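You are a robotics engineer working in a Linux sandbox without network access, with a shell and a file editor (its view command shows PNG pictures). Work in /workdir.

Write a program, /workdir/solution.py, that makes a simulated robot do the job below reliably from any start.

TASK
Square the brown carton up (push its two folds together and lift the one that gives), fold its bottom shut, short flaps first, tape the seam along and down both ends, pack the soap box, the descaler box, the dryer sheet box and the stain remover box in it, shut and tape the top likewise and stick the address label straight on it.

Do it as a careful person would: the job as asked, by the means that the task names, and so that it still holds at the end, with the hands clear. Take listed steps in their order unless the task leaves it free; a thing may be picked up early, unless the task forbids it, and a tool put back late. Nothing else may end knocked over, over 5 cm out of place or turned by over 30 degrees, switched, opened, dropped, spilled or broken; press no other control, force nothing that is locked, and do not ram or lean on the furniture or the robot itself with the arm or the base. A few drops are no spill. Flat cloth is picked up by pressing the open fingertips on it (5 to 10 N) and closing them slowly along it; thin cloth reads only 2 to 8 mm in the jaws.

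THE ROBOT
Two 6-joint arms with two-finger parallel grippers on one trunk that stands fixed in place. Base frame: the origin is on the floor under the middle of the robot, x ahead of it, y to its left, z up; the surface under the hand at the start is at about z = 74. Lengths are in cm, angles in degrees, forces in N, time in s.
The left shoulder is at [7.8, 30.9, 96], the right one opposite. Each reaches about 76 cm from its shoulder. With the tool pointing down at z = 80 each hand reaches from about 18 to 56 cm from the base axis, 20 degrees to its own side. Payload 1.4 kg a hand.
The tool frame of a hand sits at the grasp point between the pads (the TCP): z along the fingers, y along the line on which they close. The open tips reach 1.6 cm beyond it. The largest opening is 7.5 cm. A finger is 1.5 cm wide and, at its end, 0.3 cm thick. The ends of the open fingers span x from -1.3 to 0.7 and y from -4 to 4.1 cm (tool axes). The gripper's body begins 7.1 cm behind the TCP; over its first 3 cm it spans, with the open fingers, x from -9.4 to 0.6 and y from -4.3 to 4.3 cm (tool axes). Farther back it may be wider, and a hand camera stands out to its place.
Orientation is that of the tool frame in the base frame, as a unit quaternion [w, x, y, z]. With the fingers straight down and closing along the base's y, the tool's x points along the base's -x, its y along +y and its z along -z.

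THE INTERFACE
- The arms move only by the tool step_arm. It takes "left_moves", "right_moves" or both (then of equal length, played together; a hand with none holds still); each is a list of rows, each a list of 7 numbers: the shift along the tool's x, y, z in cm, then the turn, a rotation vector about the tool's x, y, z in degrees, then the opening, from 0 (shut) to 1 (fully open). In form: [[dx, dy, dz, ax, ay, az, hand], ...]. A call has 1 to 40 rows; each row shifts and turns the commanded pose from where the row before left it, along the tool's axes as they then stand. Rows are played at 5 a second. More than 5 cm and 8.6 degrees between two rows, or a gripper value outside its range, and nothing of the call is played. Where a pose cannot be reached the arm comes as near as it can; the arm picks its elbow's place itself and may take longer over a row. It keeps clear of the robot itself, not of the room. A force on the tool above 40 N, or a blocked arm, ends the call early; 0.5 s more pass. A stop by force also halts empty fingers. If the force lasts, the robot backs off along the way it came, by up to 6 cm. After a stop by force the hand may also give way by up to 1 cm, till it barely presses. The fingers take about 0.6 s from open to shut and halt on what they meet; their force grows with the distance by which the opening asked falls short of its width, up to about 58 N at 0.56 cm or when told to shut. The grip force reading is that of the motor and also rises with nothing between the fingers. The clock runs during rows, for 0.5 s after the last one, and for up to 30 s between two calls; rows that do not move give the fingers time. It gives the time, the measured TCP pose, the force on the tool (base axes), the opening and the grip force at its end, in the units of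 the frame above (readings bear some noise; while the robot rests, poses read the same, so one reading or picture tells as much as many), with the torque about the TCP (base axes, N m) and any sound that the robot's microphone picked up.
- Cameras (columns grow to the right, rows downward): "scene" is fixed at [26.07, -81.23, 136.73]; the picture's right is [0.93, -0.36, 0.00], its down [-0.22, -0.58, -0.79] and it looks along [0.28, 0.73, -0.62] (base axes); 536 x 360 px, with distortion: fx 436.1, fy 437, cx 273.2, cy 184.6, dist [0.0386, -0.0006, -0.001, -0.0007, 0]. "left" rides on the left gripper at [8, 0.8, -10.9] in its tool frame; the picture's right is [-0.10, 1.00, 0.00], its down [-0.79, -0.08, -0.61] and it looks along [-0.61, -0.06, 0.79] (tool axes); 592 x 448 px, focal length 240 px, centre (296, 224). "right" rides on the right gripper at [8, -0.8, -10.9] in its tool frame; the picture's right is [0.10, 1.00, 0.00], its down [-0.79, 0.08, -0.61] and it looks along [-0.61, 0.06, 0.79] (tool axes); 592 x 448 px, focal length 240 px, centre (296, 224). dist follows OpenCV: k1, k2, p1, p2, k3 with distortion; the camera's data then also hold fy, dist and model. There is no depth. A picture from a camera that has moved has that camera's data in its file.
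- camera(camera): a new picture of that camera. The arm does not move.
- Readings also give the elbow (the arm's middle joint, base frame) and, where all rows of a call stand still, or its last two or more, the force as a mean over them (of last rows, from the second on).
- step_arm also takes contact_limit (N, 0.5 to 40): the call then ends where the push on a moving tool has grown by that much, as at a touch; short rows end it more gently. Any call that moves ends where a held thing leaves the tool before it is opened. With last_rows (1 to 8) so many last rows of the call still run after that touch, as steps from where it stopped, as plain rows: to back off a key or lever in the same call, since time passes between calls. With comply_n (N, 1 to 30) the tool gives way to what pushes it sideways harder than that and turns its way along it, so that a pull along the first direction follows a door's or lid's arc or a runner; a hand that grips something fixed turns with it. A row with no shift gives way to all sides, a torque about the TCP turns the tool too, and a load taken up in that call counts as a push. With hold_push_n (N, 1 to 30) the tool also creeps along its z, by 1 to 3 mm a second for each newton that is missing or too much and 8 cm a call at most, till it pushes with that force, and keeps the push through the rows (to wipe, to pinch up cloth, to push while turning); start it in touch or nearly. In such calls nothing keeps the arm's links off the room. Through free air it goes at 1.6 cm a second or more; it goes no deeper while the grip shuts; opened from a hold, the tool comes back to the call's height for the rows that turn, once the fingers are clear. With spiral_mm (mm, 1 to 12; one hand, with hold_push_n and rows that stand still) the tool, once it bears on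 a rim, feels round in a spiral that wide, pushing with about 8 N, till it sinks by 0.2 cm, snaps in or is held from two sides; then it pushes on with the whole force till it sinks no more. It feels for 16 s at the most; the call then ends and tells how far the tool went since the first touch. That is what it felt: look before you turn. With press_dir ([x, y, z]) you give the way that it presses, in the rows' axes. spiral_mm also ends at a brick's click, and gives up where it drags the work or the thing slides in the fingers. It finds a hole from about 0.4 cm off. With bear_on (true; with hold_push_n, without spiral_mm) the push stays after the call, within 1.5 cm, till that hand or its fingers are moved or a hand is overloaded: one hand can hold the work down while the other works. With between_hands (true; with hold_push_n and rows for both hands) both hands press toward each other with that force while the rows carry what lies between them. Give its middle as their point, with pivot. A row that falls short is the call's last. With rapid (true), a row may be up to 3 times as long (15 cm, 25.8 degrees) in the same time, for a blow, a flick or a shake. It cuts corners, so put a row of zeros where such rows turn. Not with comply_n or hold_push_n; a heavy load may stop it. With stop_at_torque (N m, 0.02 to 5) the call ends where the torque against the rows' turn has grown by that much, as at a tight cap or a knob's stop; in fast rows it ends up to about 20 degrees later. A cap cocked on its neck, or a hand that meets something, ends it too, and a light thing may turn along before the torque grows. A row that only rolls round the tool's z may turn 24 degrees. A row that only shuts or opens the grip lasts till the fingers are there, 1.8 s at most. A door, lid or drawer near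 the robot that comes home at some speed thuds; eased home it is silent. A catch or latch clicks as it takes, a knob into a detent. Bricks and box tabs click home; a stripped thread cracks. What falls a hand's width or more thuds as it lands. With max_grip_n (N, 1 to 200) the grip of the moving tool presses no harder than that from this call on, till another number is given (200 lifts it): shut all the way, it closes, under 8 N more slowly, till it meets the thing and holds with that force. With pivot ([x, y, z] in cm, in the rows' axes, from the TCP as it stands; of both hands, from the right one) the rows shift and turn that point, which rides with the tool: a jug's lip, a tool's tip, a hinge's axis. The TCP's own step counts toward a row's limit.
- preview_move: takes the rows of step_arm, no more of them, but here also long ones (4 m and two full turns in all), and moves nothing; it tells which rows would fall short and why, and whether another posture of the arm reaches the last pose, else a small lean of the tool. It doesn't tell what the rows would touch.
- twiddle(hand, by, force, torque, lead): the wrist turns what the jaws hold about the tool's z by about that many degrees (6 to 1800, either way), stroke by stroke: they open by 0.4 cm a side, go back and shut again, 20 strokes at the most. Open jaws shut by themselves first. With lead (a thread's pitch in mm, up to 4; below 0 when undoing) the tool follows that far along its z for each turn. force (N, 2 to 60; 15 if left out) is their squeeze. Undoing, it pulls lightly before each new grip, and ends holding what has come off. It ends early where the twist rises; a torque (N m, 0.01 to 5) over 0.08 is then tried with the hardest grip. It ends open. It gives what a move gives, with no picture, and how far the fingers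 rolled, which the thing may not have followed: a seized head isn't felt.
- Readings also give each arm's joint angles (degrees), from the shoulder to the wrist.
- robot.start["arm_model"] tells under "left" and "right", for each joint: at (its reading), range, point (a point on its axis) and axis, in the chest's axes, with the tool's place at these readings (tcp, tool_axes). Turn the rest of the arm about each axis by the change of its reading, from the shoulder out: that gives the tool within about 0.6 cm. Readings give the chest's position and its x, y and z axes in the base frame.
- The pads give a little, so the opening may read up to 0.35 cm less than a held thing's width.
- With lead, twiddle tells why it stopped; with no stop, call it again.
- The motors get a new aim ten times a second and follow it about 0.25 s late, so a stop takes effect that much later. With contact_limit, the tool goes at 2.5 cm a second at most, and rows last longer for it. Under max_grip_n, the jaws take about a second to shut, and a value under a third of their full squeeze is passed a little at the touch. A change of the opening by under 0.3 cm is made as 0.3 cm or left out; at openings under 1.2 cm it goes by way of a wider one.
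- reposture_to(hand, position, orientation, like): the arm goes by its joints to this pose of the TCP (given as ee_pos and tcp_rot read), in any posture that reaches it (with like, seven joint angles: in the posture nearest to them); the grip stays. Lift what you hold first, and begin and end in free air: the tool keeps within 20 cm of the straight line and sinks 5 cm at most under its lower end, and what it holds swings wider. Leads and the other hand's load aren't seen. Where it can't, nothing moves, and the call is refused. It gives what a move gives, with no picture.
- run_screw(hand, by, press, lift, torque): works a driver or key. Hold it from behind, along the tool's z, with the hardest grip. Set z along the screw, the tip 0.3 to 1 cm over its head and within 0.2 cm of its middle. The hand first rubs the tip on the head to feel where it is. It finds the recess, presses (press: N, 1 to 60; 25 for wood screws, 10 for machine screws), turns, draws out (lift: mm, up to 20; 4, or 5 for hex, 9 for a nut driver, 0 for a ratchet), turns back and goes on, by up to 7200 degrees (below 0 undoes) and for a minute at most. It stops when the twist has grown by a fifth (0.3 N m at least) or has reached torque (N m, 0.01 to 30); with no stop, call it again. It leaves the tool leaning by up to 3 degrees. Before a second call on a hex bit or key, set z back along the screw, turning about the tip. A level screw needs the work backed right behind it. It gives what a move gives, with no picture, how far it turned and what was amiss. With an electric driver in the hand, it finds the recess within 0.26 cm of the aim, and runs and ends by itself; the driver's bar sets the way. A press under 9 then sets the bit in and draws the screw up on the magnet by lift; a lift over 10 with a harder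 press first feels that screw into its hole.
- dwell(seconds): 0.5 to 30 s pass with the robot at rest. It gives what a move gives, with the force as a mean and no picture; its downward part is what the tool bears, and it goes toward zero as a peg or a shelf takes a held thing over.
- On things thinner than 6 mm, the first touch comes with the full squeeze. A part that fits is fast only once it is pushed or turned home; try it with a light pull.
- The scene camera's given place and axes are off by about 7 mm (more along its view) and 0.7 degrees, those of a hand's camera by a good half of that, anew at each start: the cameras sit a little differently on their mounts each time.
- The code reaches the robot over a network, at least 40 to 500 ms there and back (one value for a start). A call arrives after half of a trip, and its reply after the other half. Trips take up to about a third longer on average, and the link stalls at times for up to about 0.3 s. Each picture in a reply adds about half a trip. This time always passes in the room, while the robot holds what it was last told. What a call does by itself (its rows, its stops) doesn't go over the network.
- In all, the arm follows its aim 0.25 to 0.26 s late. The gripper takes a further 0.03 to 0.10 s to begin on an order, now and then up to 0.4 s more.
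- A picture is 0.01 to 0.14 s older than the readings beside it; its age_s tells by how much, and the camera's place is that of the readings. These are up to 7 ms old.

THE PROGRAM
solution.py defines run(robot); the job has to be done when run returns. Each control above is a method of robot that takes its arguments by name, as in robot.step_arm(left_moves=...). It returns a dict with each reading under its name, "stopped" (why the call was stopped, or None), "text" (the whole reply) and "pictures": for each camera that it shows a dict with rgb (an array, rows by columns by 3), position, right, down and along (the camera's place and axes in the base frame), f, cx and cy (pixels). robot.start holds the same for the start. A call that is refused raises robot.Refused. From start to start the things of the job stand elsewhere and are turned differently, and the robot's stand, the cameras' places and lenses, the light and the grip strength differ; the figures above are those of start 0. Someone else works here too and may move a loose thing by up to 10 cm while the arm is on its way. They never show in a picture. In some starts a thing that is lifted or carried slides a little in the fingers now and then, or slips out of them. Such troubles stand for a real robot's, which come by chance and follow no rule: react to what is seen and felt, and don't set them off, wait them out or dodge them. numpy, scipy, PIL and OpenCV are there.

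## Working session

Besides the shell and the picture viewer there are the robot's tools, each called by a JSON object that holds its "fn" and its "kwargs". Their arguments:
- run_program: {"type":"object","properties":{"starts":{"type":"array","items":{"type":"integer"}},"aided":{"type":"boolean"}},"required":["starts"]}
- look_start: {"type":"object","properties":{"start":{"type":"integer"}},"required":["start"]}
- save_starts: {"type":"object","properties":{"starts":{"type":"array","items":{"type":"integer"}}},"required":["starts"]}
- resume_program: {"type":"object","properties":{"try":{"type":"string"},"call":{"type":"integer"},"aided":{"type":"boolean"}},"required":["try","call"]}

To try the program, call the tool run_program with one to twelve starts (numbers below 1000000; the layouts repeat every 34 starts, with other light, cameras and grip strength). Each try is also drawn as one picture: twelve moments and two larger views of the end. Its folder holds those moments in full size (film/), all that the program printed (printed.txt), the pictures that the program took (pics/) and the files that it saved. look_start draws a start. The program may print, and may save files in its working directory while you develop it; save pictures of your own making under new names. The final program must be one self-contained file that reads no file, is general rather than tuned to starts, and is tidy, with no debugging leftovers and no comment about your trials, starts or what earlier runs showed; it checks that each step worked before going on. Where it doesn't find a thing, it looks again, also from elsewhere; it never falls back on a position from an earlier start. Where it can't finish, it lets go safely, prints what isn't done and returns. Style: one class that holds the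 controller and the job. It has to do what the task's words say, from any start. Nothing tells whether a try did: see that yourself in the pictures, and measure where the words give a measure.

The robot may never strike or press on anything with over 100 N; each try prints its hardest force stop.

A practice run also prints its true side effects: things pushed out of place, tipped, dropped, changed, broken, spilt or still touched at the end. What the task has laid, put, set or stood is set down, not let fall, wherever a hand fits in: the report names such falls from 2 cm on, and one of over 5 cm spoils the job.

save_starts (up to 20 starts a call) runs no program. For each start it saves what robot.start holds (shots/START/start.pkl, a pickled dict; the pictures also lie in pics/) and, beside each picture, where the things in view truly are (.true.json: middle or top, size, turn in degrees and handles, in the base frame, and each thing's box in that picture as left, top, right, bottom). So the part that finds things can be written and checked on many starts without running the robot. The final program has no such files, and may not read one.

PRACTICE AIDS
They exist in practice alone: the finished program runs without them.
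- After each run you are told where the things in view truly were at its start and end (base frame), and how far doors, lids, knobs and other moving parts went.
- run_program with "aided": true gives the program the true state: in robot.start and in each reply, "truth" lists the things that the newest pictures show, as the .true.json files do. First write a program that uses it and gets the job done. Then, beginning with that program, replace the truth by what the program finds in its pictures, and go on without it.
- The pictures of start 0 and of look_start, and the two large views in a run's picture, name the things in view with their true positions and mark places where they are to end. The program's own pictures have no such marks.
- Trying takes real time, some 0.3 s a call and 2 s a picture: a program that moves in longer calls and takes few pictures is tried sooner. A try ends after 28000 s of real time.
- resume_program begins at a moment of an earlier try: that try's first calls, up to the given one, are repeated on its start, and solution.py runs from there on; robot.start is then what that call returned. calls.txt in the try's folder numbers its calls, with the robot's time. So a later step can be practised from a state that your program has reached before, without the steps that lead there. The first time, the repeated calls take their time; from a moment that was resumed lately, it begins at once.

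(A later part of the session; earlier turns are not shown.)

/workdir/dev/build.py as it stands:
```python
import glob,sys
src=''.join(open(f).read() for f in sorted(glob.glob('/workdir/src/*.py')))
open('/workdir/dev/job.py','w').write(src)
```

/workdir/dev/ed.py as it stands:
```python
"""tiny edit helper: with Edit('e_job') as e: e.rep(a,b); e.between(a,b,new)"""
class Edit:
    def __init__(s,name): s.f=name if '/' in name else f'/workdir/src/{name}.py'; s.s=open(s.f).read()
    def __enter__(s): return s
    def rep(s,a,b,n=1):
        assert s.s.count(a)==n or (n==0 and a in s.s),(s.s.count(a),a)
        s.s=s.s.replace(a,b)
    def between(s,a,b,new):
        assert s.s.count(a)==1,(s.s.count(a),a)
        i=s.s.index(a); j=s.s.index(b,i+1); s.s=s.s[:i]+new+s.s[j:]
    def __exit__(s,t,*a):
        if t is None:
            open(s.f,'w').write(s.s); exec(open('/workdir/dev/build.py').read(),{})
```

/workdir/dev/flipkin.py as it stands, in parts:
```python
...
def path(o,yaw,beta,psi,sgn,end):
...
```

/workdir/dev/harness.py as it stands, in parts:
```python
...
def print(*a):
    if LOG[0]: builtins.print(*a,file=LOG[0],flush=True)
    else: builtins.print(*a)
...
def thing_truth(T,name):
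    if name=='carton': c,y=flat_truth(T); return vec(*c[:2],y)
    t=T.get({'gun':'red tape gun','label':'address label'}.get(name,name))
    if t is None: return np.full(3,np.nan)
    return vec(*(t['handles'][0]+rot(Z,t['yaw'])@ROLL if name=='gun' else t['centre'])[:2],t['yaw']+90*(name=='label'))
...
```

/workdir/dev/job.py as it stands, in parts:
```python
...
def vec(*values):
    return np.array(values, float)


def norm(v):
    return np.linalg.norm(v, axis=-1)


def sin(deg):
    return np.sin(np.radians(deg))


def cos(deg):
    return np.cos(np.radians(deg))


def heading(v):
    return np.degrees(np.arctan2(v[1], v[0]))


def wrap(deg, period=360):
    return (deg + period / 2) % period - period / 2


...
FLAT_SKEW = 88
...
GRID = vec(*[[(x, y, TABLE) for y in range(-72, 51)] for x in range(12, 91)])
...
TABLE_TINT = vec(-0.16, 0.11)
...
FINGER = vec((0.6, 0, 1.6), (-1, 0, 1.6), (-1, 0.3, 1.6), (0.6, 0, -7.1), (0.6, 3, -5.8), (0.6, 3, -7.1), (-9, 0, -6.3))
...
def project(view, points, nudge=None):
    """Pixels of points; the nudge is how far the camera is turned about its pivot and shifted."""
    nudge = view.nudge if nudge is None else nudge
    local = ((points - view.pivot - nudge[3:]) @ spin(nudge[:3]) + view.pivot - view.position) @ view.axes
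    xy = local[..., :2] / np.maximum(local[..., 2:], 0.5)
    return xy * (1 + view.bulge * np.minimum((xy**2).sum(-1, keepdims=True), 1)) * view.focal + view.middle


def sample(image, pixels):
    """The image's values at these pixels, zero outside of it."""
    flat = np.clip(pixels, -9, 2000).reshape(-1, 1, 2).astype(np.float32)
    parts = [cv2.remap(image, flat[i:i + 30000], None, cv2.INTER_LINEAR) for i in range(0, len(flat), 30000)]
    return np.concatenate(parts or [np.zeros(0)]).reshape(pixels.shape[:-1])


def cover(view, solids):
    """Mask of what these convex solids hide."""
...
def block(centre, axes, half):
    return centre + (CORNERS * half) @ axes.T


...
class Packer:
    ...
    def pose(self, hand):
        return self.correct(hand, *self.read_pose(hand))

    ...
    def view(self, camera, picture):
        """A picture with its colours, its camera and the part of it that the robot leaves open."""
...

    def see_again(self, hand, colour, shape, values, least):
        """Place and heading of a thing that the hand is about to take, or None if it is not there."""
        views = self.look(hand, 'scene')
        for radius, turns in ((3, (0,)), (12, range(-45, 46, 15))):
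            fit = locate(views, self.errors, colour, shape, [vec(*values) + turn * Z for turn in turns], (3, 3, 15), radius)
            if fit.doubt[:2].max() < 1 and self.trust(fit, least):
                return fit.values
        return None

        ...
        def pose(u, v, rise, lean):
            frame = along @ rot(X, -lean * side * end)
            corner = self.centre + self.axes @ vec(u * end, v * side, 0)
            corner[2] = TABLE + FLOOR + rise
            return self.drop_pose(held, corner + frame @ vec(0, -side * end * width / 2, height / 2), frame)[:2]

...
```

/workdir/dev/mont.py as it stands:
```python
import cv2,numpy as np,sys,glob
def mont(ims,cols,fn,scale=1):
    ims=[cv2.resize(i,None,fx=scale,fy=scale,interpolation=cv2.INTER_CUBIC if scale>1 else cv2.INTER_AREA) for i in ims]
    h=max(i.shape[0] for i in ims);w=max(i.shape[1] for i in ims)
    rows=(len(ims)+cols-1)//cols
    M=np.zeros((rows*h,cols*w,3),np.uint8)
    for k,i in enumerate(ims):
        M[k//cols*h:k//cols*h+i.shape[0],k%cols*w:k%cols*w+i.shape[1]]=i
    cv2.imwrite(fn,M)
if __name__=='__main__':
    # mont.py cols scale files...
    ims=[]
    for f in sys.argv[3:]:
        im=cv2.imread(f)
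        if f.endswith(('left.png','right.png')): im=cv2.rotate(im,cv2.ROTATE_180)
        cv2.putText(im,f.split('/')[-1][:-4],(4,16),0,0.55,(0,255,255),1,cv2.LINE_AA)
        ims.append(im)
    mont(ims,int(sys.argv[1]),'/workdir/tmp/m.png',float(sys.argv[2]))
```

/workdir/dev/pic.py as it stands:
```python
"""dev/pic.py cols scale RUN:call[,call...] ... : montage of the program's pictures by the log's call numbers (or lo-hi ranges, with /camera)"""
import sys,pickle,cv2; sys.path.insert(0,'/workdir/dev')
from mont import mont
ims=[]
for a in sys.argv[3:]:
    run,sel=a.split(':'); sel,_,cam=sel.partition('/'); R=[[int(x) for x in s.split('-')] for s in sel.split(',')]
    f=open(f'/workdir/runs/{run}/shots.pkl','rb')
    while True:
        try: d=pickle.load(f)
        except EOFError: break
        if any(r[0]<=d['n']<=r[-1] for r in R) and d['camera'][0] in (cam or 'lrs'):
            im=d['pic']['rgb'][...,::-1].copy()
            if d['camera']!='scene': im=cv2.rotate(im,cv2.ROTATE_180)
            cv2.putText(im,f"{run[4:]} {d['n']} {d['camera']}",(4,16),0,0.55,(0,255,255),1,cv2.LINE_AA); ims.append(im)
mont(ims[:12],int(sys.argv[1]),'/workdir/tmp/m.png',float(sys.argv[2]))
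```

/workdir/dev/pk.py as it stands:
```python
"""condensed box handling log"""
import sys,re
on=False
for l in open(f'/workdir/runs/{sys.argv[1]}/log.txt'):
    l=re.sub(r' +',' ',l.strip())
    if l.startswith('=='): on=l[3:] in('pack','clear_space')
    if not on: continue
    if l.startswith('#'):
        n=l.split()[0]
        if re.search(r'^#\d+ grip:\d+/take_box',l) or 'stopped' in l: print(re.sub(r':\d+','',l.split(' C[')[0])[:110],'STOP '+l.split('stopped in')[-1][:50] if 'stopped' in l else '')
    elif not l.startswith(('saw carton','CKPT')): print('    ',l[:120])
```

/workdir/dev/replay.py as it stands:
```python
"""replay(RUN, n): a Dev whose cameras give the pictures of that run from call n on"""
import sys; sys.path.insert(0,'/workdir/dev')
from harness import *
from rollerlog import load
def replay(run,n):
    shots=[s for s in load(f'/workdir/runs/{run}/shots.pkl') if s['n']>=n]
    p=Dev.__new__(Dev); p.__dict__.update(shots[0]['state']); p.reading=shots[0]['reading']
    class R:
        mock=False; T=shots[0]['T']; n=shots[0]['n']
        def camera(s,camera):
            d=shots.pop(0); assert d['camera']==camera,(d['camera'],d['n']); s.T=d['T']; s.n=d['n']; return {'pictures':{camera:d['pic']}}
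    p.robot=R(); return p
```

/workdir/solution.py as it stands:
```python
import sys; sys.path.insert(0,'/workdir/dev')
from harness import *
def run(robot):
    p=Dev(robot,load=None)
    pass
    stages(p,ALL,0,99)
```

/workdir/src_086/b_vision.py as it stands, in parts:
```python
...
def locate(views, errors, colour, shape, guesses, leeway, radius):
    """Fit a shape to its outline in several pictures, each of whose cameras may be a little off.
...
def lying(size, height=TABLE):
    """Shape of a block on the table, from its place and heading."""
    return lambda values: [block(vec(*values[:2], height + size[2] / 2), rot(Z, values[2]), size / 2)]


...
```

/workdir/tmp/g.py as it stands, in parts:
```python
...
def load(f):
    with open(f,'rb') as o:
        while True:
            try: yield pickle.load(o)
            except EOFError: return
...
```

View /workdir/tmp/m.png

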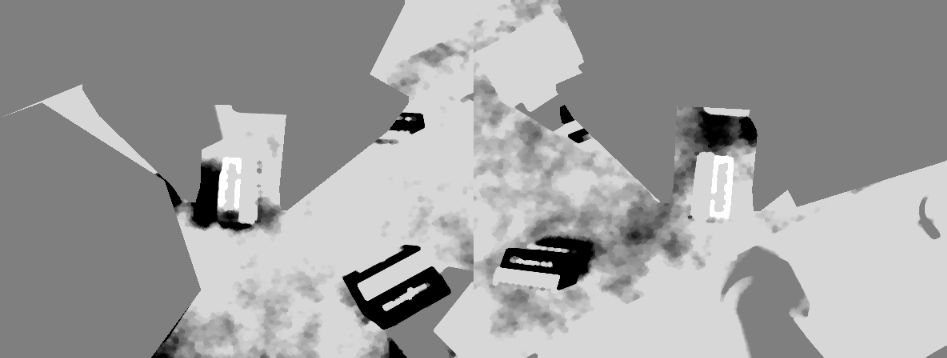

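```bash
cd /workdir && cat > tmp/t2.py <<'Q'
import sys; sys.path.insert(0,'/workdir/dev')
from replay import *
import job
from job import *
np.set_printoptions(precision=2)
def tt(p,s):
    p.__dict__.update(s['state']); p.reading=s['reading']; v=p.view(s['camera'],s['pic'])
    px=project(v,GRID[22:52,17:108].reshape(-1,3)); S=np.column_stack([sample(np.float32(a),px) for a in (v.saturation,v.hue,v.light,v.open*v.past_carton)])
    S=S[(S[:,3]>.9)&(np.abs(wrap(S[:,1]-145))<50)&(S[:,2]>4)&(S[:,0]<.35)]
    return (len(S),*np.percentile(S[:,0],(15,50,85)),np.median(S[:,1]),np.median(S[:,2]),v.level) if len(S)>50 else None
for run in sys.argv[1:]:
    shots=load(f'/workdir/runs/{run}/shots.pkl'); p=replay(run,0); print(run,shots[-1]['state']['casts'])
    for s in shots:
        if s['camera']!='scene' and ('see_again' in s['where'] or s['n']<12):
            r=tt(p,s)
            if r: print(s['n'],s['camera'][0],'n%d sat %.2f %.2f %.2f hue %.0f light %.2f level %.2f'%r,end=' | ')
    print()
Q
OMP_NUM_THREADS=1 python tmp/t2.py 086_start34 | cut -c1-2500
```

```text
086_start34 {'scene': array([ 0.05, -0.07]), 'left': array([ 0.05, -0.08]), 'right': array([ 0.04, -0.07])}Traceback (most recent call last):
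  File "/workdir/tmp/t2.py", line 16, in <module>
    if r: print(s['n'],s['camera'][0],'n%d sat %.2f %.2f %.2f hue %.0f light %.2f level %.2f'%r,end=' | ')
          ~~~~~^^^^^^^^^^^^^^^^^^^^^^^^^^^^^^^^^^^^^^^^^^^^^^^^^^^^^^^^^^^^^^^^^^^^^^^^^^^^^^^^^^^^^^^^^^^
TypeError: print() got an unexpected keyword argument 'end'
```

```bash
cd /workdir && sed -i "s/if r: print(/if r: builtins.print(/; s/^np.set_printoptions(precision=2)/np.set_printoptions(precision=2); import builtins/" tmp/t2.py && OMP_NUM_THREADS=1 python tmp/t2.py 086_start34 086_start21 | cut -c1-1300
```

```text
086_start34 {'scene': array([ 0.05, -0.07]), 'left': array([ 0.05, -0.08]), 'right': array([ 0.04, -0.07])}
3 l n1295 sat 0.14 0.15 0.19 hue 147 light 4.94 level 4.73 | 4 r n356 sat 0.06 0.07 0.09 hue 123 light 4.82 level 4.75 | 8 l n870 sat 0.13 0.15 0.17 hue 147 light 4.92 level 4.92 | 9 r n319 sat 0.06 0.07 0.08 hue -167 light 5.07 level 4.75 | 23 l n441 sat 0.13 0.16 0.18 hue 147 light 4.64 level 4.63 | 64 l n730 sat 0.13 0.15 0.18 hue 147 light 4.85 level 4.86 | 76 l n208 sat 0.13 0.14 0.16 hue 148 light 4.78 level 4.77 | 220 r n233 sat 0.06 0.07 0.09 hue -168 light 4.86 level 4.75 | 230 r n529 sat 0.11 0.15 0.20 hue 147 light 4.67 level 4.46 | 338 r n820 sat 0.09 0.10 0.12 hue 152 light 5.10 level 5.10 | 361 r n811 sat 0.09 0.10 0.13 hue 152 light 5.05 level 5.05 | 381 l n441 sat 0.12 0.14 0.17 hue 146 light 4.83 level 4.83 | 396 r n784 sat 0.09 0.10 0.11 hue 153 light 5.23 level 5.22 | 409 r n736 sat 0.10 0.11 0.12 hue 152 light 5.15 level 5.12 | 424 r n578 sat 0.10 0.11 0.13 hue 151 light 5.15 level 5.14 | 439 r n745 sat 0.10 0.11 0.12 hue 152 light 5.11 level 5.08 | 471 l n554 sat 0.14 0.15 0.18 hue 146 light 4.81 level 4.82 | 486 r n810 sat 0.09 0.10 0.11 hue 152 light 5.24 level 5.24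 | 506 l n457 sat 0.13 0.14 0.15 hue 146 light 5.00 level 4.99 | 522 r n857 sat 0.09 0.10 0.11 hue 153 light 5.17 level 5.18 | 535 r n932 sat 0.09 0.10 0.12 hue 152 light 5.23 level 5.22 | 549 l 
086_start21 {'right': array([ 0.01, -0.05]), 'left': array([-0.01, -0.01])}
3 l n1307 sat 0.18 0.19 0.21 hue 146 light 4.91 level 4.91 | 4 r n641 sat 0.18 0.19 0.21 hue 144 light 4.82 level 4.82 | 8 l n969 sat 0.18 0.19 0.21 hue 146 light 4.89 level 4.89 | 9 r n987 sat 0.18 0.19 0.21 hue 145 light 4.82 level 4.83 | 13 l n532 sat 0.17 0.20 0.23 hue 146 light 4.73 level 4.72 | 161 r n448 sat 0.19 0.20 0.23 hue 144 light 4.65 level 4.67 | 171 r n355 sat 0.18 0.22 0.27 hue 143 light 4.63 level 4.66 | 265 r n872 sat 0.17 0.18 0.20 hue 146 light 4.98 level 4.98 | 278 r n438 sat 0.18 0.20 0.26 hue 144 light 4.82 level 4.79 | 291 r n433 sat 0.18 0.20 0.26 hue 145 light 4.81 level 4.80 | 304 r n455 sat 0.17 0.19 0.26 hue 145 light 4.92 level 4.88 | 349 r n552 sat 0.17 0.18 0.19 hue 146 light 5.02 level 5.02 | 362 r n583 sat 0.17 0.18 0.19 hue 145 light 4.99 level 4.99 | 375 r n574 sat 0.17 0.18 0.20 hue 145 light 4.90 level 4.90 | 388 r n564 sat 0.17 0.18 0.19 hue 145 light 4.89 level 4.90 | 418 l n741 sat 0.18 0.19 0.21 hue 146 light 4.90 level 4.90 | 431 r n646 sat 0.17 0.18 0.20 hue 146 light 5.02 level 5.01 | 452 l n1276 sat 0.18 0.20 0.21 hue 146 light 4.86 level 4.86 | 465 r n697 sat 0.18 0.18 0.20 hue 147 light 5.06 level 5.05 | 486 l n895 sat 0.19 0.20 0.21 hue 146 light 4.96 level 4.95 | 499 r n773 sat 0.18 0.18 0.20 hue 147 light 5.06 level 5.06 | 594 r
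```

```bash
cd /workdir && cat > tmp/t3.py <<'Q'
import sys,glob; sys.path.insert(0,'/workdir/dev')
from replay import *
import job,builtins
from job import *
np.set_printoptions(precision=2,suppress=True)
def est(p,s):
    p.__dict__.update(s['state']); p.reading=s['reading']; p.casts={s['camera']:np.zeros(2)}; v=p.view(s['camera'],s['pic'])
    tint=np.stack([v.saturation*cos(v.hue),v.saturation*sin(v.hue)],-1)
    px=project(v,GRID[22:52,17:108].reshape(-1,3)); S=np.column_stack([sample(np.float32(a),px) for a in (tint[...,0],tint[...,1],v.light,v.open*v.past_carton)])
    S=S[(S[:,2]>4)&(S[:,3]>.9)]; c=np.zeros(2)
    for r in (.27,.12,.07):
        k=norm(S[:,:2]-TABLE_TINT-c)<r
        if k.sum()<200: return None
        c=np.median(S[k,:2],0)-TABLE_TINT
    return c
for d in sorted(glob.glob('/workdir/runs/08[126]_start*')+glob.glob('/workdir/runs/079_start*')):
    run=d.split('/')[-1]; shots=load(d+'/shots.pkl'); p=replay(run,0); old=shots[-1]['state']['casts']; o=run
    for cam in ('scene','left','right'):
        E=[e for s in [s for s in shots if s['camera']==cam][:14] if (e:=est(p,s)) is not None]
        E=np.array(E)
        o+=f' | {cam[0]} n{len(E)} '+(f'{np.median(E,0)} d{norm(np.median(E,0)-old.get(cam,0)):.2f} first {norm(E[0]-np.median(E,0)):.2f} max {norm(E-np.median(E,0)).max():.2f}' if len(E) else '')
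    builtins.print(o)
Q
OMP_NUM_THREADS=1 python tmp/t3.py | sed 's/  */ /g; s/0\././g'
```

```text
079_start1 | s n14 [.01 .01] d.00 first .00 max .00 | l n8 [.01 . ] d.01 first .00 max .01 | r n13 [-.01 -. ] d.01 first .00 max .01
079_start2 | s n11 [ .04 -.05] d.00 first .00 max .02 | l n11 [ .08 -.06] d.01 first .01 max .05 | r n12 [ .08 -.07] d.02 first .01 max .02
079_start4 | s n12 [ .03 -.05] d.01 first .01 max .02 | l n10 [ .04 -.04] d.00 first .00 max .01 | r n12 [ .03 -.03] d.01 first .01 max .02
079_start5 | s n14 [ .01 -.01] d.02 first .01 max .02 | l n7 [ .02 -.03] d.00 first .00 max .02 | r n10 [ .01 -.02] d.01 first .00 max .03
079_start7 | s n14 [ .05 -.04] d.00 first .00 max .03 | l n11 [ .04 -.03] d.00 first .00 max .02 | r n12 [.01 . ] d.00 first .01 max .02
079_start8 | s n14 [.03 .02] d.01 first .00 max .01 | l n8 [-.01 .02] d.00 first .00 max .01 | r n10 [-.02 .01] d.00 first .01 max .03
081_start10 | s n14 [-.03 .03] d.01 first .01 max .01 | l n10 [-.01 . ] d.01 first .01 max .01 | r n7 [-. .02] d.01 first .00 max .00
081_start11 | s n14 [-.01 -.01] d.00 first .00 max .01 | l n11 [ .04 -.03] d.00 first .00 max .01 | r n13 [ .04 -.04] d.00 first .00 max .01
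081_start12 | s n14 [ . -.02] d.00 first .00 max .02 | l n12 [ .04 -.05] d.00 first .01 max .03 | r n12 [-. -.02] d.00 first .00 max .02
081_start13 | s n14 [-.01 -. ] d.01 first .00 max .01 | l n11 [-.04 .01] d.01 first .00 max .02 | r n9 [ .04 -.02] d.01 first .01 max .02
081_start14 | s n14 [ .02 -.06] d.00 first .00 max .00 | l n10 [ .04 -.05] d.01 first .00 max .00 | r n12 [ .06 -.07] d.00 first .00 max .02
081_start9 | s n14 [-.05 .01] d.00 first .00 max .03 | l n11 [-.03 -.01] d.00 first .00 max .02 | r n10 [ .02 -.04] d.00 first .00 max .03
082_start15 | s n14 [-. -.02] d.00 first .00 max .01 | l n9 [ .02 -.03] d.00 first .01 max .02 | r n11 [ . -.03] d.02 first .01 max .03
082_start16 | s n14 [ .03 -.02] d.01 first .01 max .01 | l n9 [ .03 -.04] d.01 first .00 max .01 | r n12 [ .04 -.01] d.00 first .00 max .02
082_start17 | s n14 [-.02 .03] d.00 first .00 max .01 | l n10 [-.02 .02] d.01 first .01 max .01 | r n11 [-.02 .02] d.00 first .00 max .02
082_start18 | s n14 [ .02 -.03] d.00 first .00 max .01 | l n7 [-.01 -.02] d.00 first .01 max .02 | r n12 [-.01 -.02] d.01 first .01 max .03
082_start19 | s n11 [ .02 -.01] d.03 first .01 max .03 | l n10 [ .06 -.04] d.00 first .01 max .02 | r n12 [ .03 -.02] d.01 first .01 max .04
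082_start20 | s n14 [-.02 . ] d.00 first .00 max .00 | l n11 [-.04 .01] d.00 first .00 max .02 | r n13 [-.01 -. ] d.02 first .00 max .02
086_start21 | s n0 | l n8 [-.01 -.01] d.01 first .00 max .01 | r n10 [ .01 -.05] d.00 first .00 max .02
086_start25 | s n14 [ .02 -.05] d.00 first .01 max .02 | l n7 [ .04 -.07] d.01 first .00 max .02 | r n11 [-.02 -.03] d.01 first .00 max .03
086_start27 | s n14 [-.03 .02] d.01 first .00 max .01 | l n7 [-.03 -.01] d.00 first .00 max .01 | r n11 [-.02 .01] d.01 first .00 max .01
086_start3 | s n13 [-.01 .01] d.02 first .02 max .04 | l n8 [-.04 .01] d.01 first .01 max .01 | r n11 [-.02 .02] d.00 first .00 max .02
086_start34 | s n14 [ .06 -.08] d.01 first .00 max .00 | l n14 [ .08 -.11] d.04 first .00 max .02 | r n13 [ .1 -.13] d.08 first .01 max .01
086_start6 | s n7 [-.03 -.01] d.00 first .00 max .02 | l n9 [ .01 -.02] d.01 first .01 max .01 | r n9 [.01 .02] d.00 first .00 max .02
```

```bash
cd /workdir && python dev/pk.py 086_start21 | sed -n 1,32p; python dev/pic.py 3 0.7 086_start21:5,265,266,278,291,304
```

```text
     == clear_space
     saw dryer sheet box moved [ 0.8 -0. 0.2] err [ 0.2 -0.3 0.1] q0.74
#20 grip/take_box/move_box/fetch/clear_space: L[48.8 3.8 75.9] e0.2 F1 g5.31 
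     moved drye l [47.8 4.3] -> [53. 25.] 76 c0.6
     == pack
     saw soap box moved [ -7.3 -6.3 162.5] err [ 0.5 -0.3 -2.6] q0.52
     saw soap box moved [-0. -0. -0.8] err [ 0.5 -0.3 -3.4] q0.52
     saw soap box moved [-0. -0. 1.3] err [ 0.4 -0.3 -2.1] q0.48
     TROUBLE the soap box was not found
     saw soap box moved [ 0. -0. 0.2] err [ 0.5 -0.3 -3.4] q0.46
     saw soap box moved [-0.1 0. -0. ] err [ 0.4 -0.3 -3.4] q0.48
     saw soap box moved [0.1 0. 0.3] err [ 0.5 -0.3 -3.1] q0.46
     saw soap box moved [-0.1 -0.1 0.1] err [ 0.4 -0.4 -3. ] q0.46
#403 grip/take_box/put_in/fetch/pack R[30.8 0.8 75.5] e0.3 F2 g5.02 
     inside soap box [27. 2. 0. 0.]
     saw descaler box moved [ 1.2 -0.5 -0.9] err [ 1.1 -0.6 -0.3] q0.75
#423 grip/take_box/move_box/fetch/pack L[36. 20.7 76.3] e0.1 F2 g4.70 
     moved desc l [34.4 21. ] -> [35. 0.] 77 c0.0
     saw descaler box moved [-0.4 0.3 0.2] err [ 0.2 -0.4 -0.8] q0.81
#437 grip/take_box/put_in/fetch/pack R[32.5 1.4 75.8] e0.2 F1 g4.67 
     inside descaler box [ 0. 28. 0. 0.]
     saw dryer sheet box moved [ 0.3 -0.3 -1.4] err [ 0.9 -0.5 -1.4] q0.74
#457 grip/take_box/move_box/fetch/pack L[53.8 24.3 75.7] e0.1 F1 g5.02 
     moved drye l [53. 25.] -> [35. 0.] 78 c0.0
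     saw dryer sheet box moved [-0.2 -0.2 -0.3] err [ 0.4 -0.5 -0.3] q0.58
#471 grip/take_box/put_in/fetch/pack R[32.7 0.9 75.4] e0.3 F2 g5.05 
     inside dryer sheet box [ 0. 1. 31. 0.]
     saw stain remover box moved [ 0.9 -0.3 -1.5] err [ 0.8 -0.5 -0.6] q0.73
#491 grip/take_box/move_box/fetch/pack L[48.7 16.3 75.7] e0.1 F1 g3.89 
     moved stai l [47.5 17. ] -> [35. 0.] 81 c0.0
     saw stain remover box moved [-0.3 0.1 -0.3] err [ 0.2 -0.4 -0.3] q0.77
#504 grip/take_box/put_in/fetch/pack R[32.9 1.6 75.6] e0.4 F1 g3.89 
```

View /workdir/tmp/m.png

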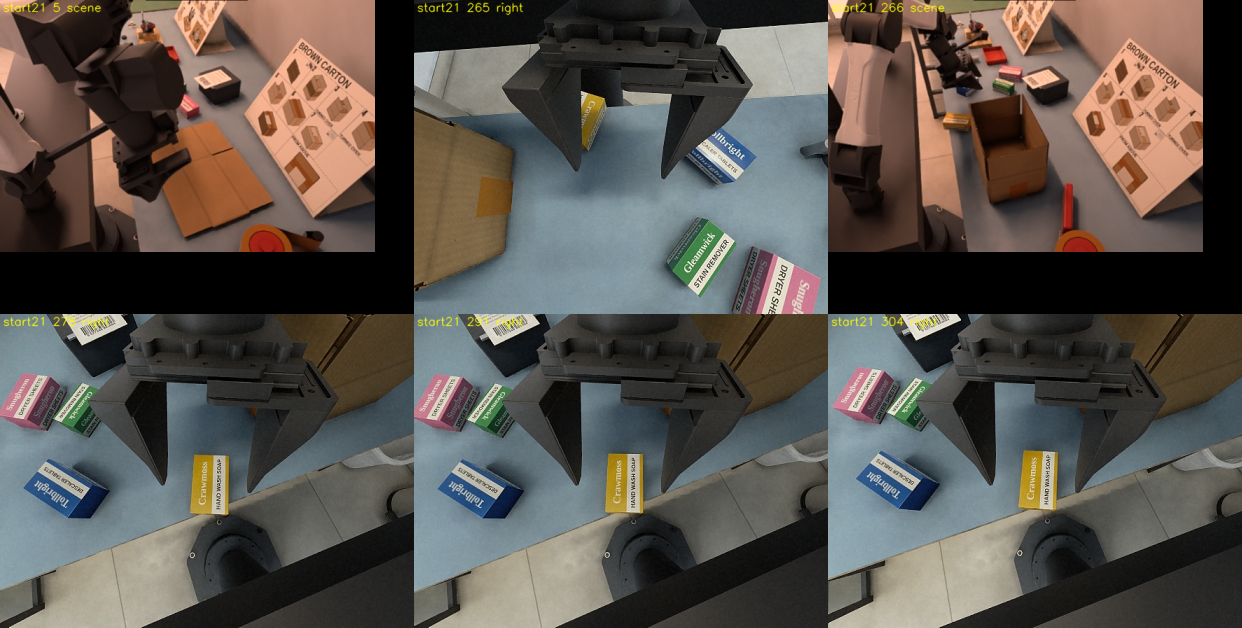

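{"fn": "save_starts", "kwargs": {"starts": [500,501,502,503,504,505,506,507,508,509,510,511,512,513,514,515,516,517,518,519]}}

```text
shots/500: start.pkl, pics/000_scene.true.json, pics/000_right.true.json, pics/000_left.true.json
shots/501: start.pkl, pics/000_scene.true.json, pics/000_right.true.json, pics/000_left.true.json
shots/502: start.pkl, pics/000_scene.true.json, pics/000_right.true.json, pics/000_left.true.json
shots/503: start.pkl, pics/000_scene.true.json, pics/000_right.true.json, pics/000_left.true.json
shots/504: start.pkl, pics/000_scene.true.json, pics/000_right.true.json, pics/000_left.true.json
shots/505: start.pkl, pics/000_scene.true.json, pics/000_right.true.json, pics/000_left.true.json
shots/506: start.pkl, pics/000_scene.true.json, pics/000_right.true.json, pics/000_left.true.json
shots/507: start.pkl, pics/000_scene.true.json, pics/000_right.true.json, pics/000_left.true.json
shots/508: start.pkl, pics/000_scene.true.json, pics/000_right.true.json, pics/000_left.true.json
shots/509: start.pkl, pics/000_scene.true.json, pics/000_right.true.json, pics/000_left.true.json
shots/510: start.pkl, pics/000_scene.true.json, pics/000_right.true.json, pics/000_left.true.json
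shots/511: start.pkl, pics/000_scene.true.json, pics/000_right.true.json, pics/000_left.true.json
shots/512: start.pkl, pics/000_scene.true.json, pics/000_right.true.json, pics/000_left.true.json
shots/513: start.pkl, pics/000_scene.true.json, pics/000_right.true.json, pics/000_left.true.json
shots/514: start.pkl, pics/000_scene.true.json, pics/000_right.true.json, pics/000_left.true.json
shots/515: start.pkl, pics/000_scene.true.json, pics/000_right.true.json, pics/000_left.true.json
shots/516: start.pkl, pics/000_scene.true.json, pics/000_right.true.json, pics/000_left.true.json
shots/517: start.pkl, pics/000_scene.true.json, pics/000_right.true.json, pics/000_left.true.json
shots/518: start.pkl, pics/000_scene.true.json, pics/000_right.true.json, pics/000_left.true.json
shots/519: start.pkl, pics/000_scene.true.json, pics/000_right.true.json, pics/000_left.true.json
```

{"fn": "save_starts", "kwargs": {"starts": [520,521,522,523,524,525,526,527,528,529,530,531,532,533,534,535,536,537,538,539]}}

```text
shots/520: start.pkl, pics/000_scene.true.json, pics/000_right.true.json, pics/000_left.true.json
shots/521: start.pkl, pics/000_scene.true.json, pics/000_right.true.json, pics/000_left.true.json
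shots/522: start.pkl, pics/000_scene.true.json, pics/000_right.true.json, pics/000_left.true.json
shots/523: start.pkl, pics/000_scene.true.json, pics/000_right.true.json, pics/000_left.true.json
shots/524: start.pkl, pics/000_scene.true.json, pics/000_right.true.json, pics/000_left.true.json
shots/525: start.pkl, pics/000_scene.true.json, pics/000_right.true.json, pics/000_left.true.json
shots/526: start.pkl, pics/000_scene.true.json, pics/000_right.true.json, pics/000_left.true.json
shots/527: start.pkl, pics/000_scene.true.json, pics/000_right.true.json, pics/000_left.true.json
shots/528: start.pkl, pics/000_scene.true.json, pics/000_right.true.json, pics/000_left.true.json
shots/529: start.pkl, pics/000_scene.true.json, pics/000_right.true.json, pics/000_left.true.json
shots/530: start.pkl, pics/000_scene.true.json, pics/000_right.true.json, pics/000_left.true.json
shots/531: start.pkl, pics/000_scene.true.json, pics/000_right.true.json, pics/000_left.true.json
shots/532: start.pkl, pics/000_scene.true.json, pics/000_right.true.json, pics/000_left.true.json
shots/533: start.pkl, pics/000_scene.true.json, pics/000_right.true.json, pics/000_left.true.json
shots/534: start.pkl, pics/000_scene.true.json, pics/000_right.true.json, pics/000_left.true.json
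shots/535: start.pkl, pics/000_scene.true.json, pics/000_right.true.json, pics/000_left.true.json
shots/536: start.pkl, pics/000_scene.true.json, pics/000_right.true.json, pics/000_left.true.json
shots/537: start.pkl, pics/000_scene.true.json, pics/000_right.true.json, pics/000_left.true.json
shots/538: start.pkl, pics/000_scene.true.json, pics/000_right.true.json, pics/000_left.true.json
shots/539: start.pkl, pics/000_scene.true.json, pics/000_right.true.json, pics/000_left.true.json
```

```bash
cd /workdir && cat > tmp/t4.py <<'Q'
import sys,glob,os; sys.path.insert(0,'/workdir/dev')
from job import *
import pickle
np.set_printoptions(precision=2,suppress=True)
class R: pass
rows=[]
for d in sorted(glob.glob('/workdir/shots/*/start.pkl'),key=lambda s:int(s.split('/')[-2])):
    r=R(); r.start=pickle.load(open(d,'rb')); p=Packer(r); n=int(d.split('/')[-2])
    for cam,pic in r.start['pictures'].items():
        p.casts={cam:np.zeros(2)}; v=p.view(cam,pic)
        tint=np.stack([v.saturation*cos(v.hue),v.saturation*sin(v.hue)],-1)
        px=project(v,GRID[22:52,17:108].reshape(-1,3)); S=np.column_stack([sample(np.float32(a),px) for a in (tint[...,0],tint[...,1],v.light,v.open)])
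        S=S[(S[:,2]>3.6)&(S[:,3]>.9)]
        c=None; k=np.zeros(1)
        if len(S)>200:
            t=S[np.argsort(S[:,:2]@TABLE_TINT)[int(.75*len(S))],:2]
            for rad in (.12,.07):
                k=norm(S[:,:2]-t)<rad; t=np.median(S[k,:2],0)
            c=t-TABLE_TINT
        if cam=='scene': m=(v.light>4.9)&(v.light<5.45)
        else:
            tcp,ax=p.pose(cam); m=(cover(v,[tcp+(FINGER*vec(1,s,1)+s*Y*3.75)@ax.T for s in(1,-1)])>0)&(v.light<4.5)
        g=np.median(tint[m],0)
        rows.append((n,cam,len(S),k.mean(),c,g,np.median(S[k,2]) if c is not None else 0))
pickle.dump(rows,open('/workdir/tmp/casts.pkl','wb'))
for cam in('scene','left','right'):
    A=[r for r in rows if r[1]==cam and r[4] is not None]; C=np.array([r[4] for r in A]); G=np.array([r[5] for r in A]); D=C-G; md=np.median(D,0)
    print(cam,len(A),'cast norm pct',np.percentile(norm(C),(50,80,95,100)),'c-g',md,'dev',np.percentile(norm(D-md),(50,90,100)),'level',np.percentile([r[6] for r in A],(0,50,100)))
    for r,d in zip(A,D):
        if norm(r[4])>.12 or norm(d-md)>.07: print('   ',r[0],r[2],'%.2f'%r[3],r[4],r[5],'%.1f'%r[6])
Q
OMP_NUM_THREADS=1 python tmp/t4.py
```

```text
scene 74 cast norm pct [0.03 0.06 0.08 0.36] c-g [-0.01  0.01] dev [0.01 0.04 0.31] level [4.29 4.83 5.06]
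    12 2088 0.41 [ 0.01 -0.02] [-0.03  0.03] 4.8
    21 2218 0.40 [ 0.31 -0.18] [ 0.3  -0.19] 4.9
    31 1802 0.00 [-0.1  -0.31] [ 0.06 -0.04] 4.3
    32 1738 0.40 [-0.03  0.07] [ 0.01 -0.01] 4.6
left 74 cast norm pct [0.03 0.06 0.08 0.75] c-g [-0.01  0.01] dev [0.03 0.05 0.75] level [4.14 4.92 5.35]
    11 1062 0.00 [-0.4  -0.64] [ 0.06 -0.05] 4.1
    33 1300 0.00 [-0.15 -0.33] [ 0.02 -0.03] 4.5
    527 1864 0.34 [-0.07  0.04] [-0.1   0.09] 4.9
right 74 cast norm pct [0.03 0.05 0.08 0.1 ] c-g [-0.   -0.01] dev [0.03 0.06 0.09] level [4.72 4.97 5.25]
    19 2183 0.46 [ 0.04 -0.03] [-0.    0.05] 5.2
```

```bash
cd /workdir && cat > tmp/e3.py <<'Q'
import sys; sys.path.insert(0,'/workdir/dev')
from ed import Edit
with Edit('d_vision') as e:
    e.between('''        tint = logs[..., [0, 2]] - logs[..., 1:2]''','''        solids = []''','')
    e.rep('''        view.past_carton = 1 - cover(view, [block(*self.obstacles['carton'])] if self.skew < FLAT_SKEW else [])
        return view
''','''        view.past_carton = 1 - cover(view, [block(*self.obstacles['carton'])] if self.skew < FLAT_SKEW else [])
        self.balance_colours(view, logs[..., [0, 2]] - logs[..., 1:2])
        return view

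    def balance_colours(self, view, tint):
        """Take out the camera's colour cast, which the grey robot tells roughly and the table closely."""
        robot = tint[(view.open < 0.5) & (view.light > 3)]
        cast = self.casts.get(view.camera, np.median(robot, 0) if len(robot) > 2000 else 0)
        table = project(view, GRID[22:52, 17:108].reshape(-1, 3))
        samples = np.column_stack([sample(np.ascontiguousarray(plane), table) for plane in (tint[..., 0], tint[..., 1], view.light)])
        for spread in (0.13, 0.11, 0.08):
            samples = samples[(norm(samples[:, :2] - TABLE_TINT - cast) < spread) & (samples[:, 2] > 3.8)]
            if len(samples) > 200 and view.camera not in self.casts:
                cast = np.median(samples[:, :2], 0) - TABLE_TINT
        if len(samples) > 200:
            self.casts[view.camera] = cast
        view.level = np.median(samples[:, 2]) if len(samples) > 30 else 4.75
        view.saturation, view.hue = norm(tint - cast), heading(np.moveaxis(tint - cast, -1, 0))
''')
Q
python tmp/e3.py; cat > tmp/t5.py <<'Q'
import sys,glob,os; sys.path.insert(0,'/workdir/dev')
from job import *
import pickle
np.set_printoptions(precision=2,suppress=True)
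class R: pass
old={(r[0],r[1]):r for r in pickle.load(open('/workdir/tmp/casts.pkl','rb'))}
D={}
for d in sorted(glob.glob('/workdir/shots/*/start.pkl'),key=lambda s:int(s.split('/')[-2]))+['/workdir/runs/086_start34/start.pkl']:
    r=R(); r.start=pickle.load(open(d,'rb')); p=Packer(r); n=d.split('/')[-2]
    for cam,pic in r.start['pictures'].items():
        v=p.view(cam,pic); c=p.casts.get(cam)
        if not n.isdigit(): print(n,cam,c); continue
        o=old[int(n),cam]
        if c is None or norm(c-o[4])>.03: print(n,cam,c,o[4],o[5])
Q
OMP_NUM_THREADS=1 python tmp/t5.py
```

```text
11 left [ 0.04 -0.02] [-0.4  -0.64] [ 0.06 -0.05]
31 scene [ 0.04 -0.03] [-0.1  -0.31] [ 0.06 -0.04]
33 left [-0.   -0.02] [-0.15 -0.33] [ 0.02 -0.03]
086_start34 scene [ 0.06 -0.08]
086_start34 right [ 0.1  -0.12]
086_start34 left [ 0.08 -0.1 ]
```

```bash
cd /workdir && cat > tmp/bx.py <<'Q'
"""benchmark of the close look at boxes"""
import sys,glob; sys.path.insert(0,'/workdir/dev')
from replay import *
import builtins
class R: pass
out=[]
for d in sorted(glob.glob('/workdir/runs/08[126]_start*')+glob.glob('/workdir/runs/079_start*'))[int(sys.argv[1])::2]:
    run=d.split('/')[-1]; shots=load(d+'/shots.pkl'); r=R(); r.start=pickle.load(open(d+'/start.pkl','rb')); q=Packer(r)
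    for cam,pic in r.start['pictures'].items(): q.view(cam,pic)
    p=replay(run,0)
    for a,b in zip(shots,shots[1:]):
        if 'see_box' in a['where'] and 'see_again' in a['where'] and a['camera']!='scene':
            p.__dict__.update(a['state']); p.reading=a['reading']; p.casts=dict(q.casts); h=a['camera']
            name=min((n for n in BOXES if n in p.obstacles),key=lambda n:norm((p.obstacles[n][0]-p.tip(h)-7*p.pose(h)[1][:,2]*(p.pose(h)[1][2,2]>-.85))[:2]))
            c,Rr,_=p.obstacles[name]; views=[p.view(s['camera'],s['pic']) for s in (a,b)]; t=thing_truth(b['T'],name)
            res=[]
            for vs in (views,views[:1]):
                f=locate(vs,p.errors,name,lying(p.sizes[name]),[vec(*c[:2],heading(Rr[:,0]))],(3,3,15),3); e=f.values-t; e[2]=wrap(e[2],180); res+=[f.found,f.doubt[:2].max(),norm(e[:2]),abs(e[2])]
            out.append((run,a['n'],name,norm(c[:2]-t[:2]),*res))
pickle.dump(out,open(f'/workdir/tmp/bx{sys.argv[1]}.pkl','wb'))
Q
export OMP_NUM_THREADS=1 OPENBLAS_NUM_THREADS=1; (python tmp/bx.py 0 & python tmp/bx.py 1; wait); python - <<'Q'
import pickle,numpy as np
o=pickle.load(open('/workdir/tmp/bx0.pkl','rb'))+pickle.load(open('/workdir/tmp/bx1.pkl','rb'))
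A=np.array([r[3:] for r in o]); ok=A[:,0]<3; print(len(o),ok.sum()); np.set_printoptions(precision=2,suppress=True)
print(np.percentile(A[ok],(5,25,50,75,95),axis=0))
for r in o:
    if r[4]<.48 or r[3]>3 or r[6]>2 or r[7]>6: print(r[0][2:],r[1],r[2][:4],np.array(r[3:]))
Q
```

```text
216 213
[[0.21 0.44 0.2  0.18 0.07 0.44 0.24 0.22 0.05]
 [0.51 0.71 0.22 0.55 0.3  0.71 0.26 0.51 0.32]
 [0.74 0.87 0.25 0.83 0.64 0.9  0.29 0.84 0.66]
 [1.04 0.92 0.29 1.06 1.13 0.93 0.33 1.08 1.09]
 [1.62 0.94 0.36 1.59 2.28 0.93 0.45 1.67 2.16]]
9_start4 287 desc [ 8.99  0.35  0.29 11.4  27.4   0.27  0.33 11.21 27.01]
9_start4 311 desc [0.71 0.46 0.23 0.45 1.77 0.48 0.25 0.5  1.15]
1_start12 26 drye [ 8.23  0.    3.   10.61  3.57  0.    3.    6.97  3.57]
1_start12 388 stai [0.55 0.43 0.34 0.27 1.33 0.   3.   0.55 1.22]
6_start21 265 soap [ 9.82  0.    3.   10.1  14.86  0.    3.    5.64 14.86]
6_start21 278 soap [0.56 0.46 0.27 0.36 1.82 0.44 0.29 0.39 1.19]
6_start21 291 soap [0.55 0.46 0.27 0.38 1.96 0.44 0.29 0.39 1.59]
6_start21 349 soap [0.56 0.4  0.27 0.04 0.87 0.45 0.29 0.04 0.81]
6_start21 362 soap [0.61 0.41 0.27 0.07 1.01 0.44 0.29 0.04 1.19]
6_start21 375 soap [0.5  0.4  0.27 0.1  0.71 0.45 0.29 0.1  0.7 ]
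6_start21 388 soap [0.59 0.41 0.27 0.07 1.   0.44 0.29 0.05 0.96]
6_start27 308 soap [0.87 0.43 0.31 1.06 3.34 0.43 0.31 1.06 3.34]
6_start34 506 drye [2.21 0.4  0.34 0.53 0.72 0.61 0.46 0.29 4.39]
6_start34 606 drye [0.9  0.44 0.21 1.17 1.78 0.45 0.28 1.22 0.22]
9_start2 25 stai [0.43 0.53 0.37 1.24 8.27 0.49 0.55 2.73 4.17]
9_start2 376 desc [0.9  0.47 0.26 1.86 6.15 0.45 0.32 2.21 6.15]
9_start8 384 stai [0.44 0.92 0.3  2.1  1.1  0.92 0.3  2.1  1.1 ]
1_start13 451 drye [1.04 0.37 0.25 1.4  1.5  0.38 0.29 1.47 1.25]
1_start13 464 drye [0.99 0.37 0.25 1.42 1.17 0.39 0.29 1.54 1.06]
1_start13 479 drye [1.03 0.48 0.26 1.04 1.16 0.48 0.28 0.95 1.34]
1_start9 306 soap [0.64 0.33 0.32 0.69 1.73 0.33 0.32 0.69 1.73]
1_start9 369 drye [0.67 0.33 0.31 0.66 1.06 0.33 0.31 0.66 1.06]
2_start16 289 soap [0.22 0.46 0.29 0.26 0.05 0.46 0.29 0.26 0.05]
6_start25 306 soap [0.42 0.44 0.27 0.73 0.91 0.44 0.28 0.92 0.37]
6_start25 396 drye [0.45 0.47 0.26 0.54 1.8  0.29 0.27 0.65 0.43]
6_start6 270 soap [0.45 0.46 0.33 0.99 3.21 0.46 0.33 0.99 3.21]
```

```bash
cd /workdir; ls; wc -l src/*.py; cat dev/final.py; cat dev/stub.sh
```

```text
dev
pics
runs
shots
solution.py
src
src_073
src_074
src_075
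src_077
src_079
src_082
src_085
src_086
start0
tmp
tools_mont.py
   157 src/a_base.py
    40 src/b_things.py
   192 src/b_vision.py
   239 src/c_control.py
   357 src/d_vision.py
  1142 src/e_job.py
  2127 total
"""build the self-contained solution.py from dev/job.py"""
import re,subprocess
subprocess.run(['python','/workdir/dev/build.py'],check=True)
t=''.join(l for l in open('/workdir/dev/job.py') if not re.match(r'\s*self\.trace\(',l))
t=re.sub(r'except RuntimeError as trouble:\n(?=\s+self\.free_hands)','except RuntimeError:\n',t)
assert 'trace' not in t
compile(t,'solution.py','exec'); open('/workdir/solution.py','w').write(t); print(len(t.split('\n')),'lines')
#!/bin/bash
# dev/stub.sh [RUN_startK stage[2] [last_stage_index] [extra python]] : writes the dev solution.py, prints the call to resume from
cd /workdir
if [ -z "$1" ] || [ "$1" = "-" ]; then LOAD=None; FROM=0; else
LOAD="'/workdir/runs/$1/$2.pkl'"; grep "CKPT $2 " runs/$1/log.txt
FROM=$(python3 -c "
A=['survey','clear_space','square_up','bring_to_work_spot','stand_up','fold_flaps','turn_for_taping','fold_near_flap','shut_far_flap','tape','turn_over','pack','fold_flaps2','turn_for_taping2','fold_near_flap2','shut_far_flap2','tape2','label_carton','nothing','return_gun']
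print(A.index('${5:-$2}'))"); fi
cat > solution.py <<Q
import sys; sys.path.insert(0,'/workdir/dev')
from harness import *
def run(robot):
    p=Dev(robot,load=$LOAD)
    ${4:-pass}
    stages(p,ALL,$FROM,${3:-99})
Q
```

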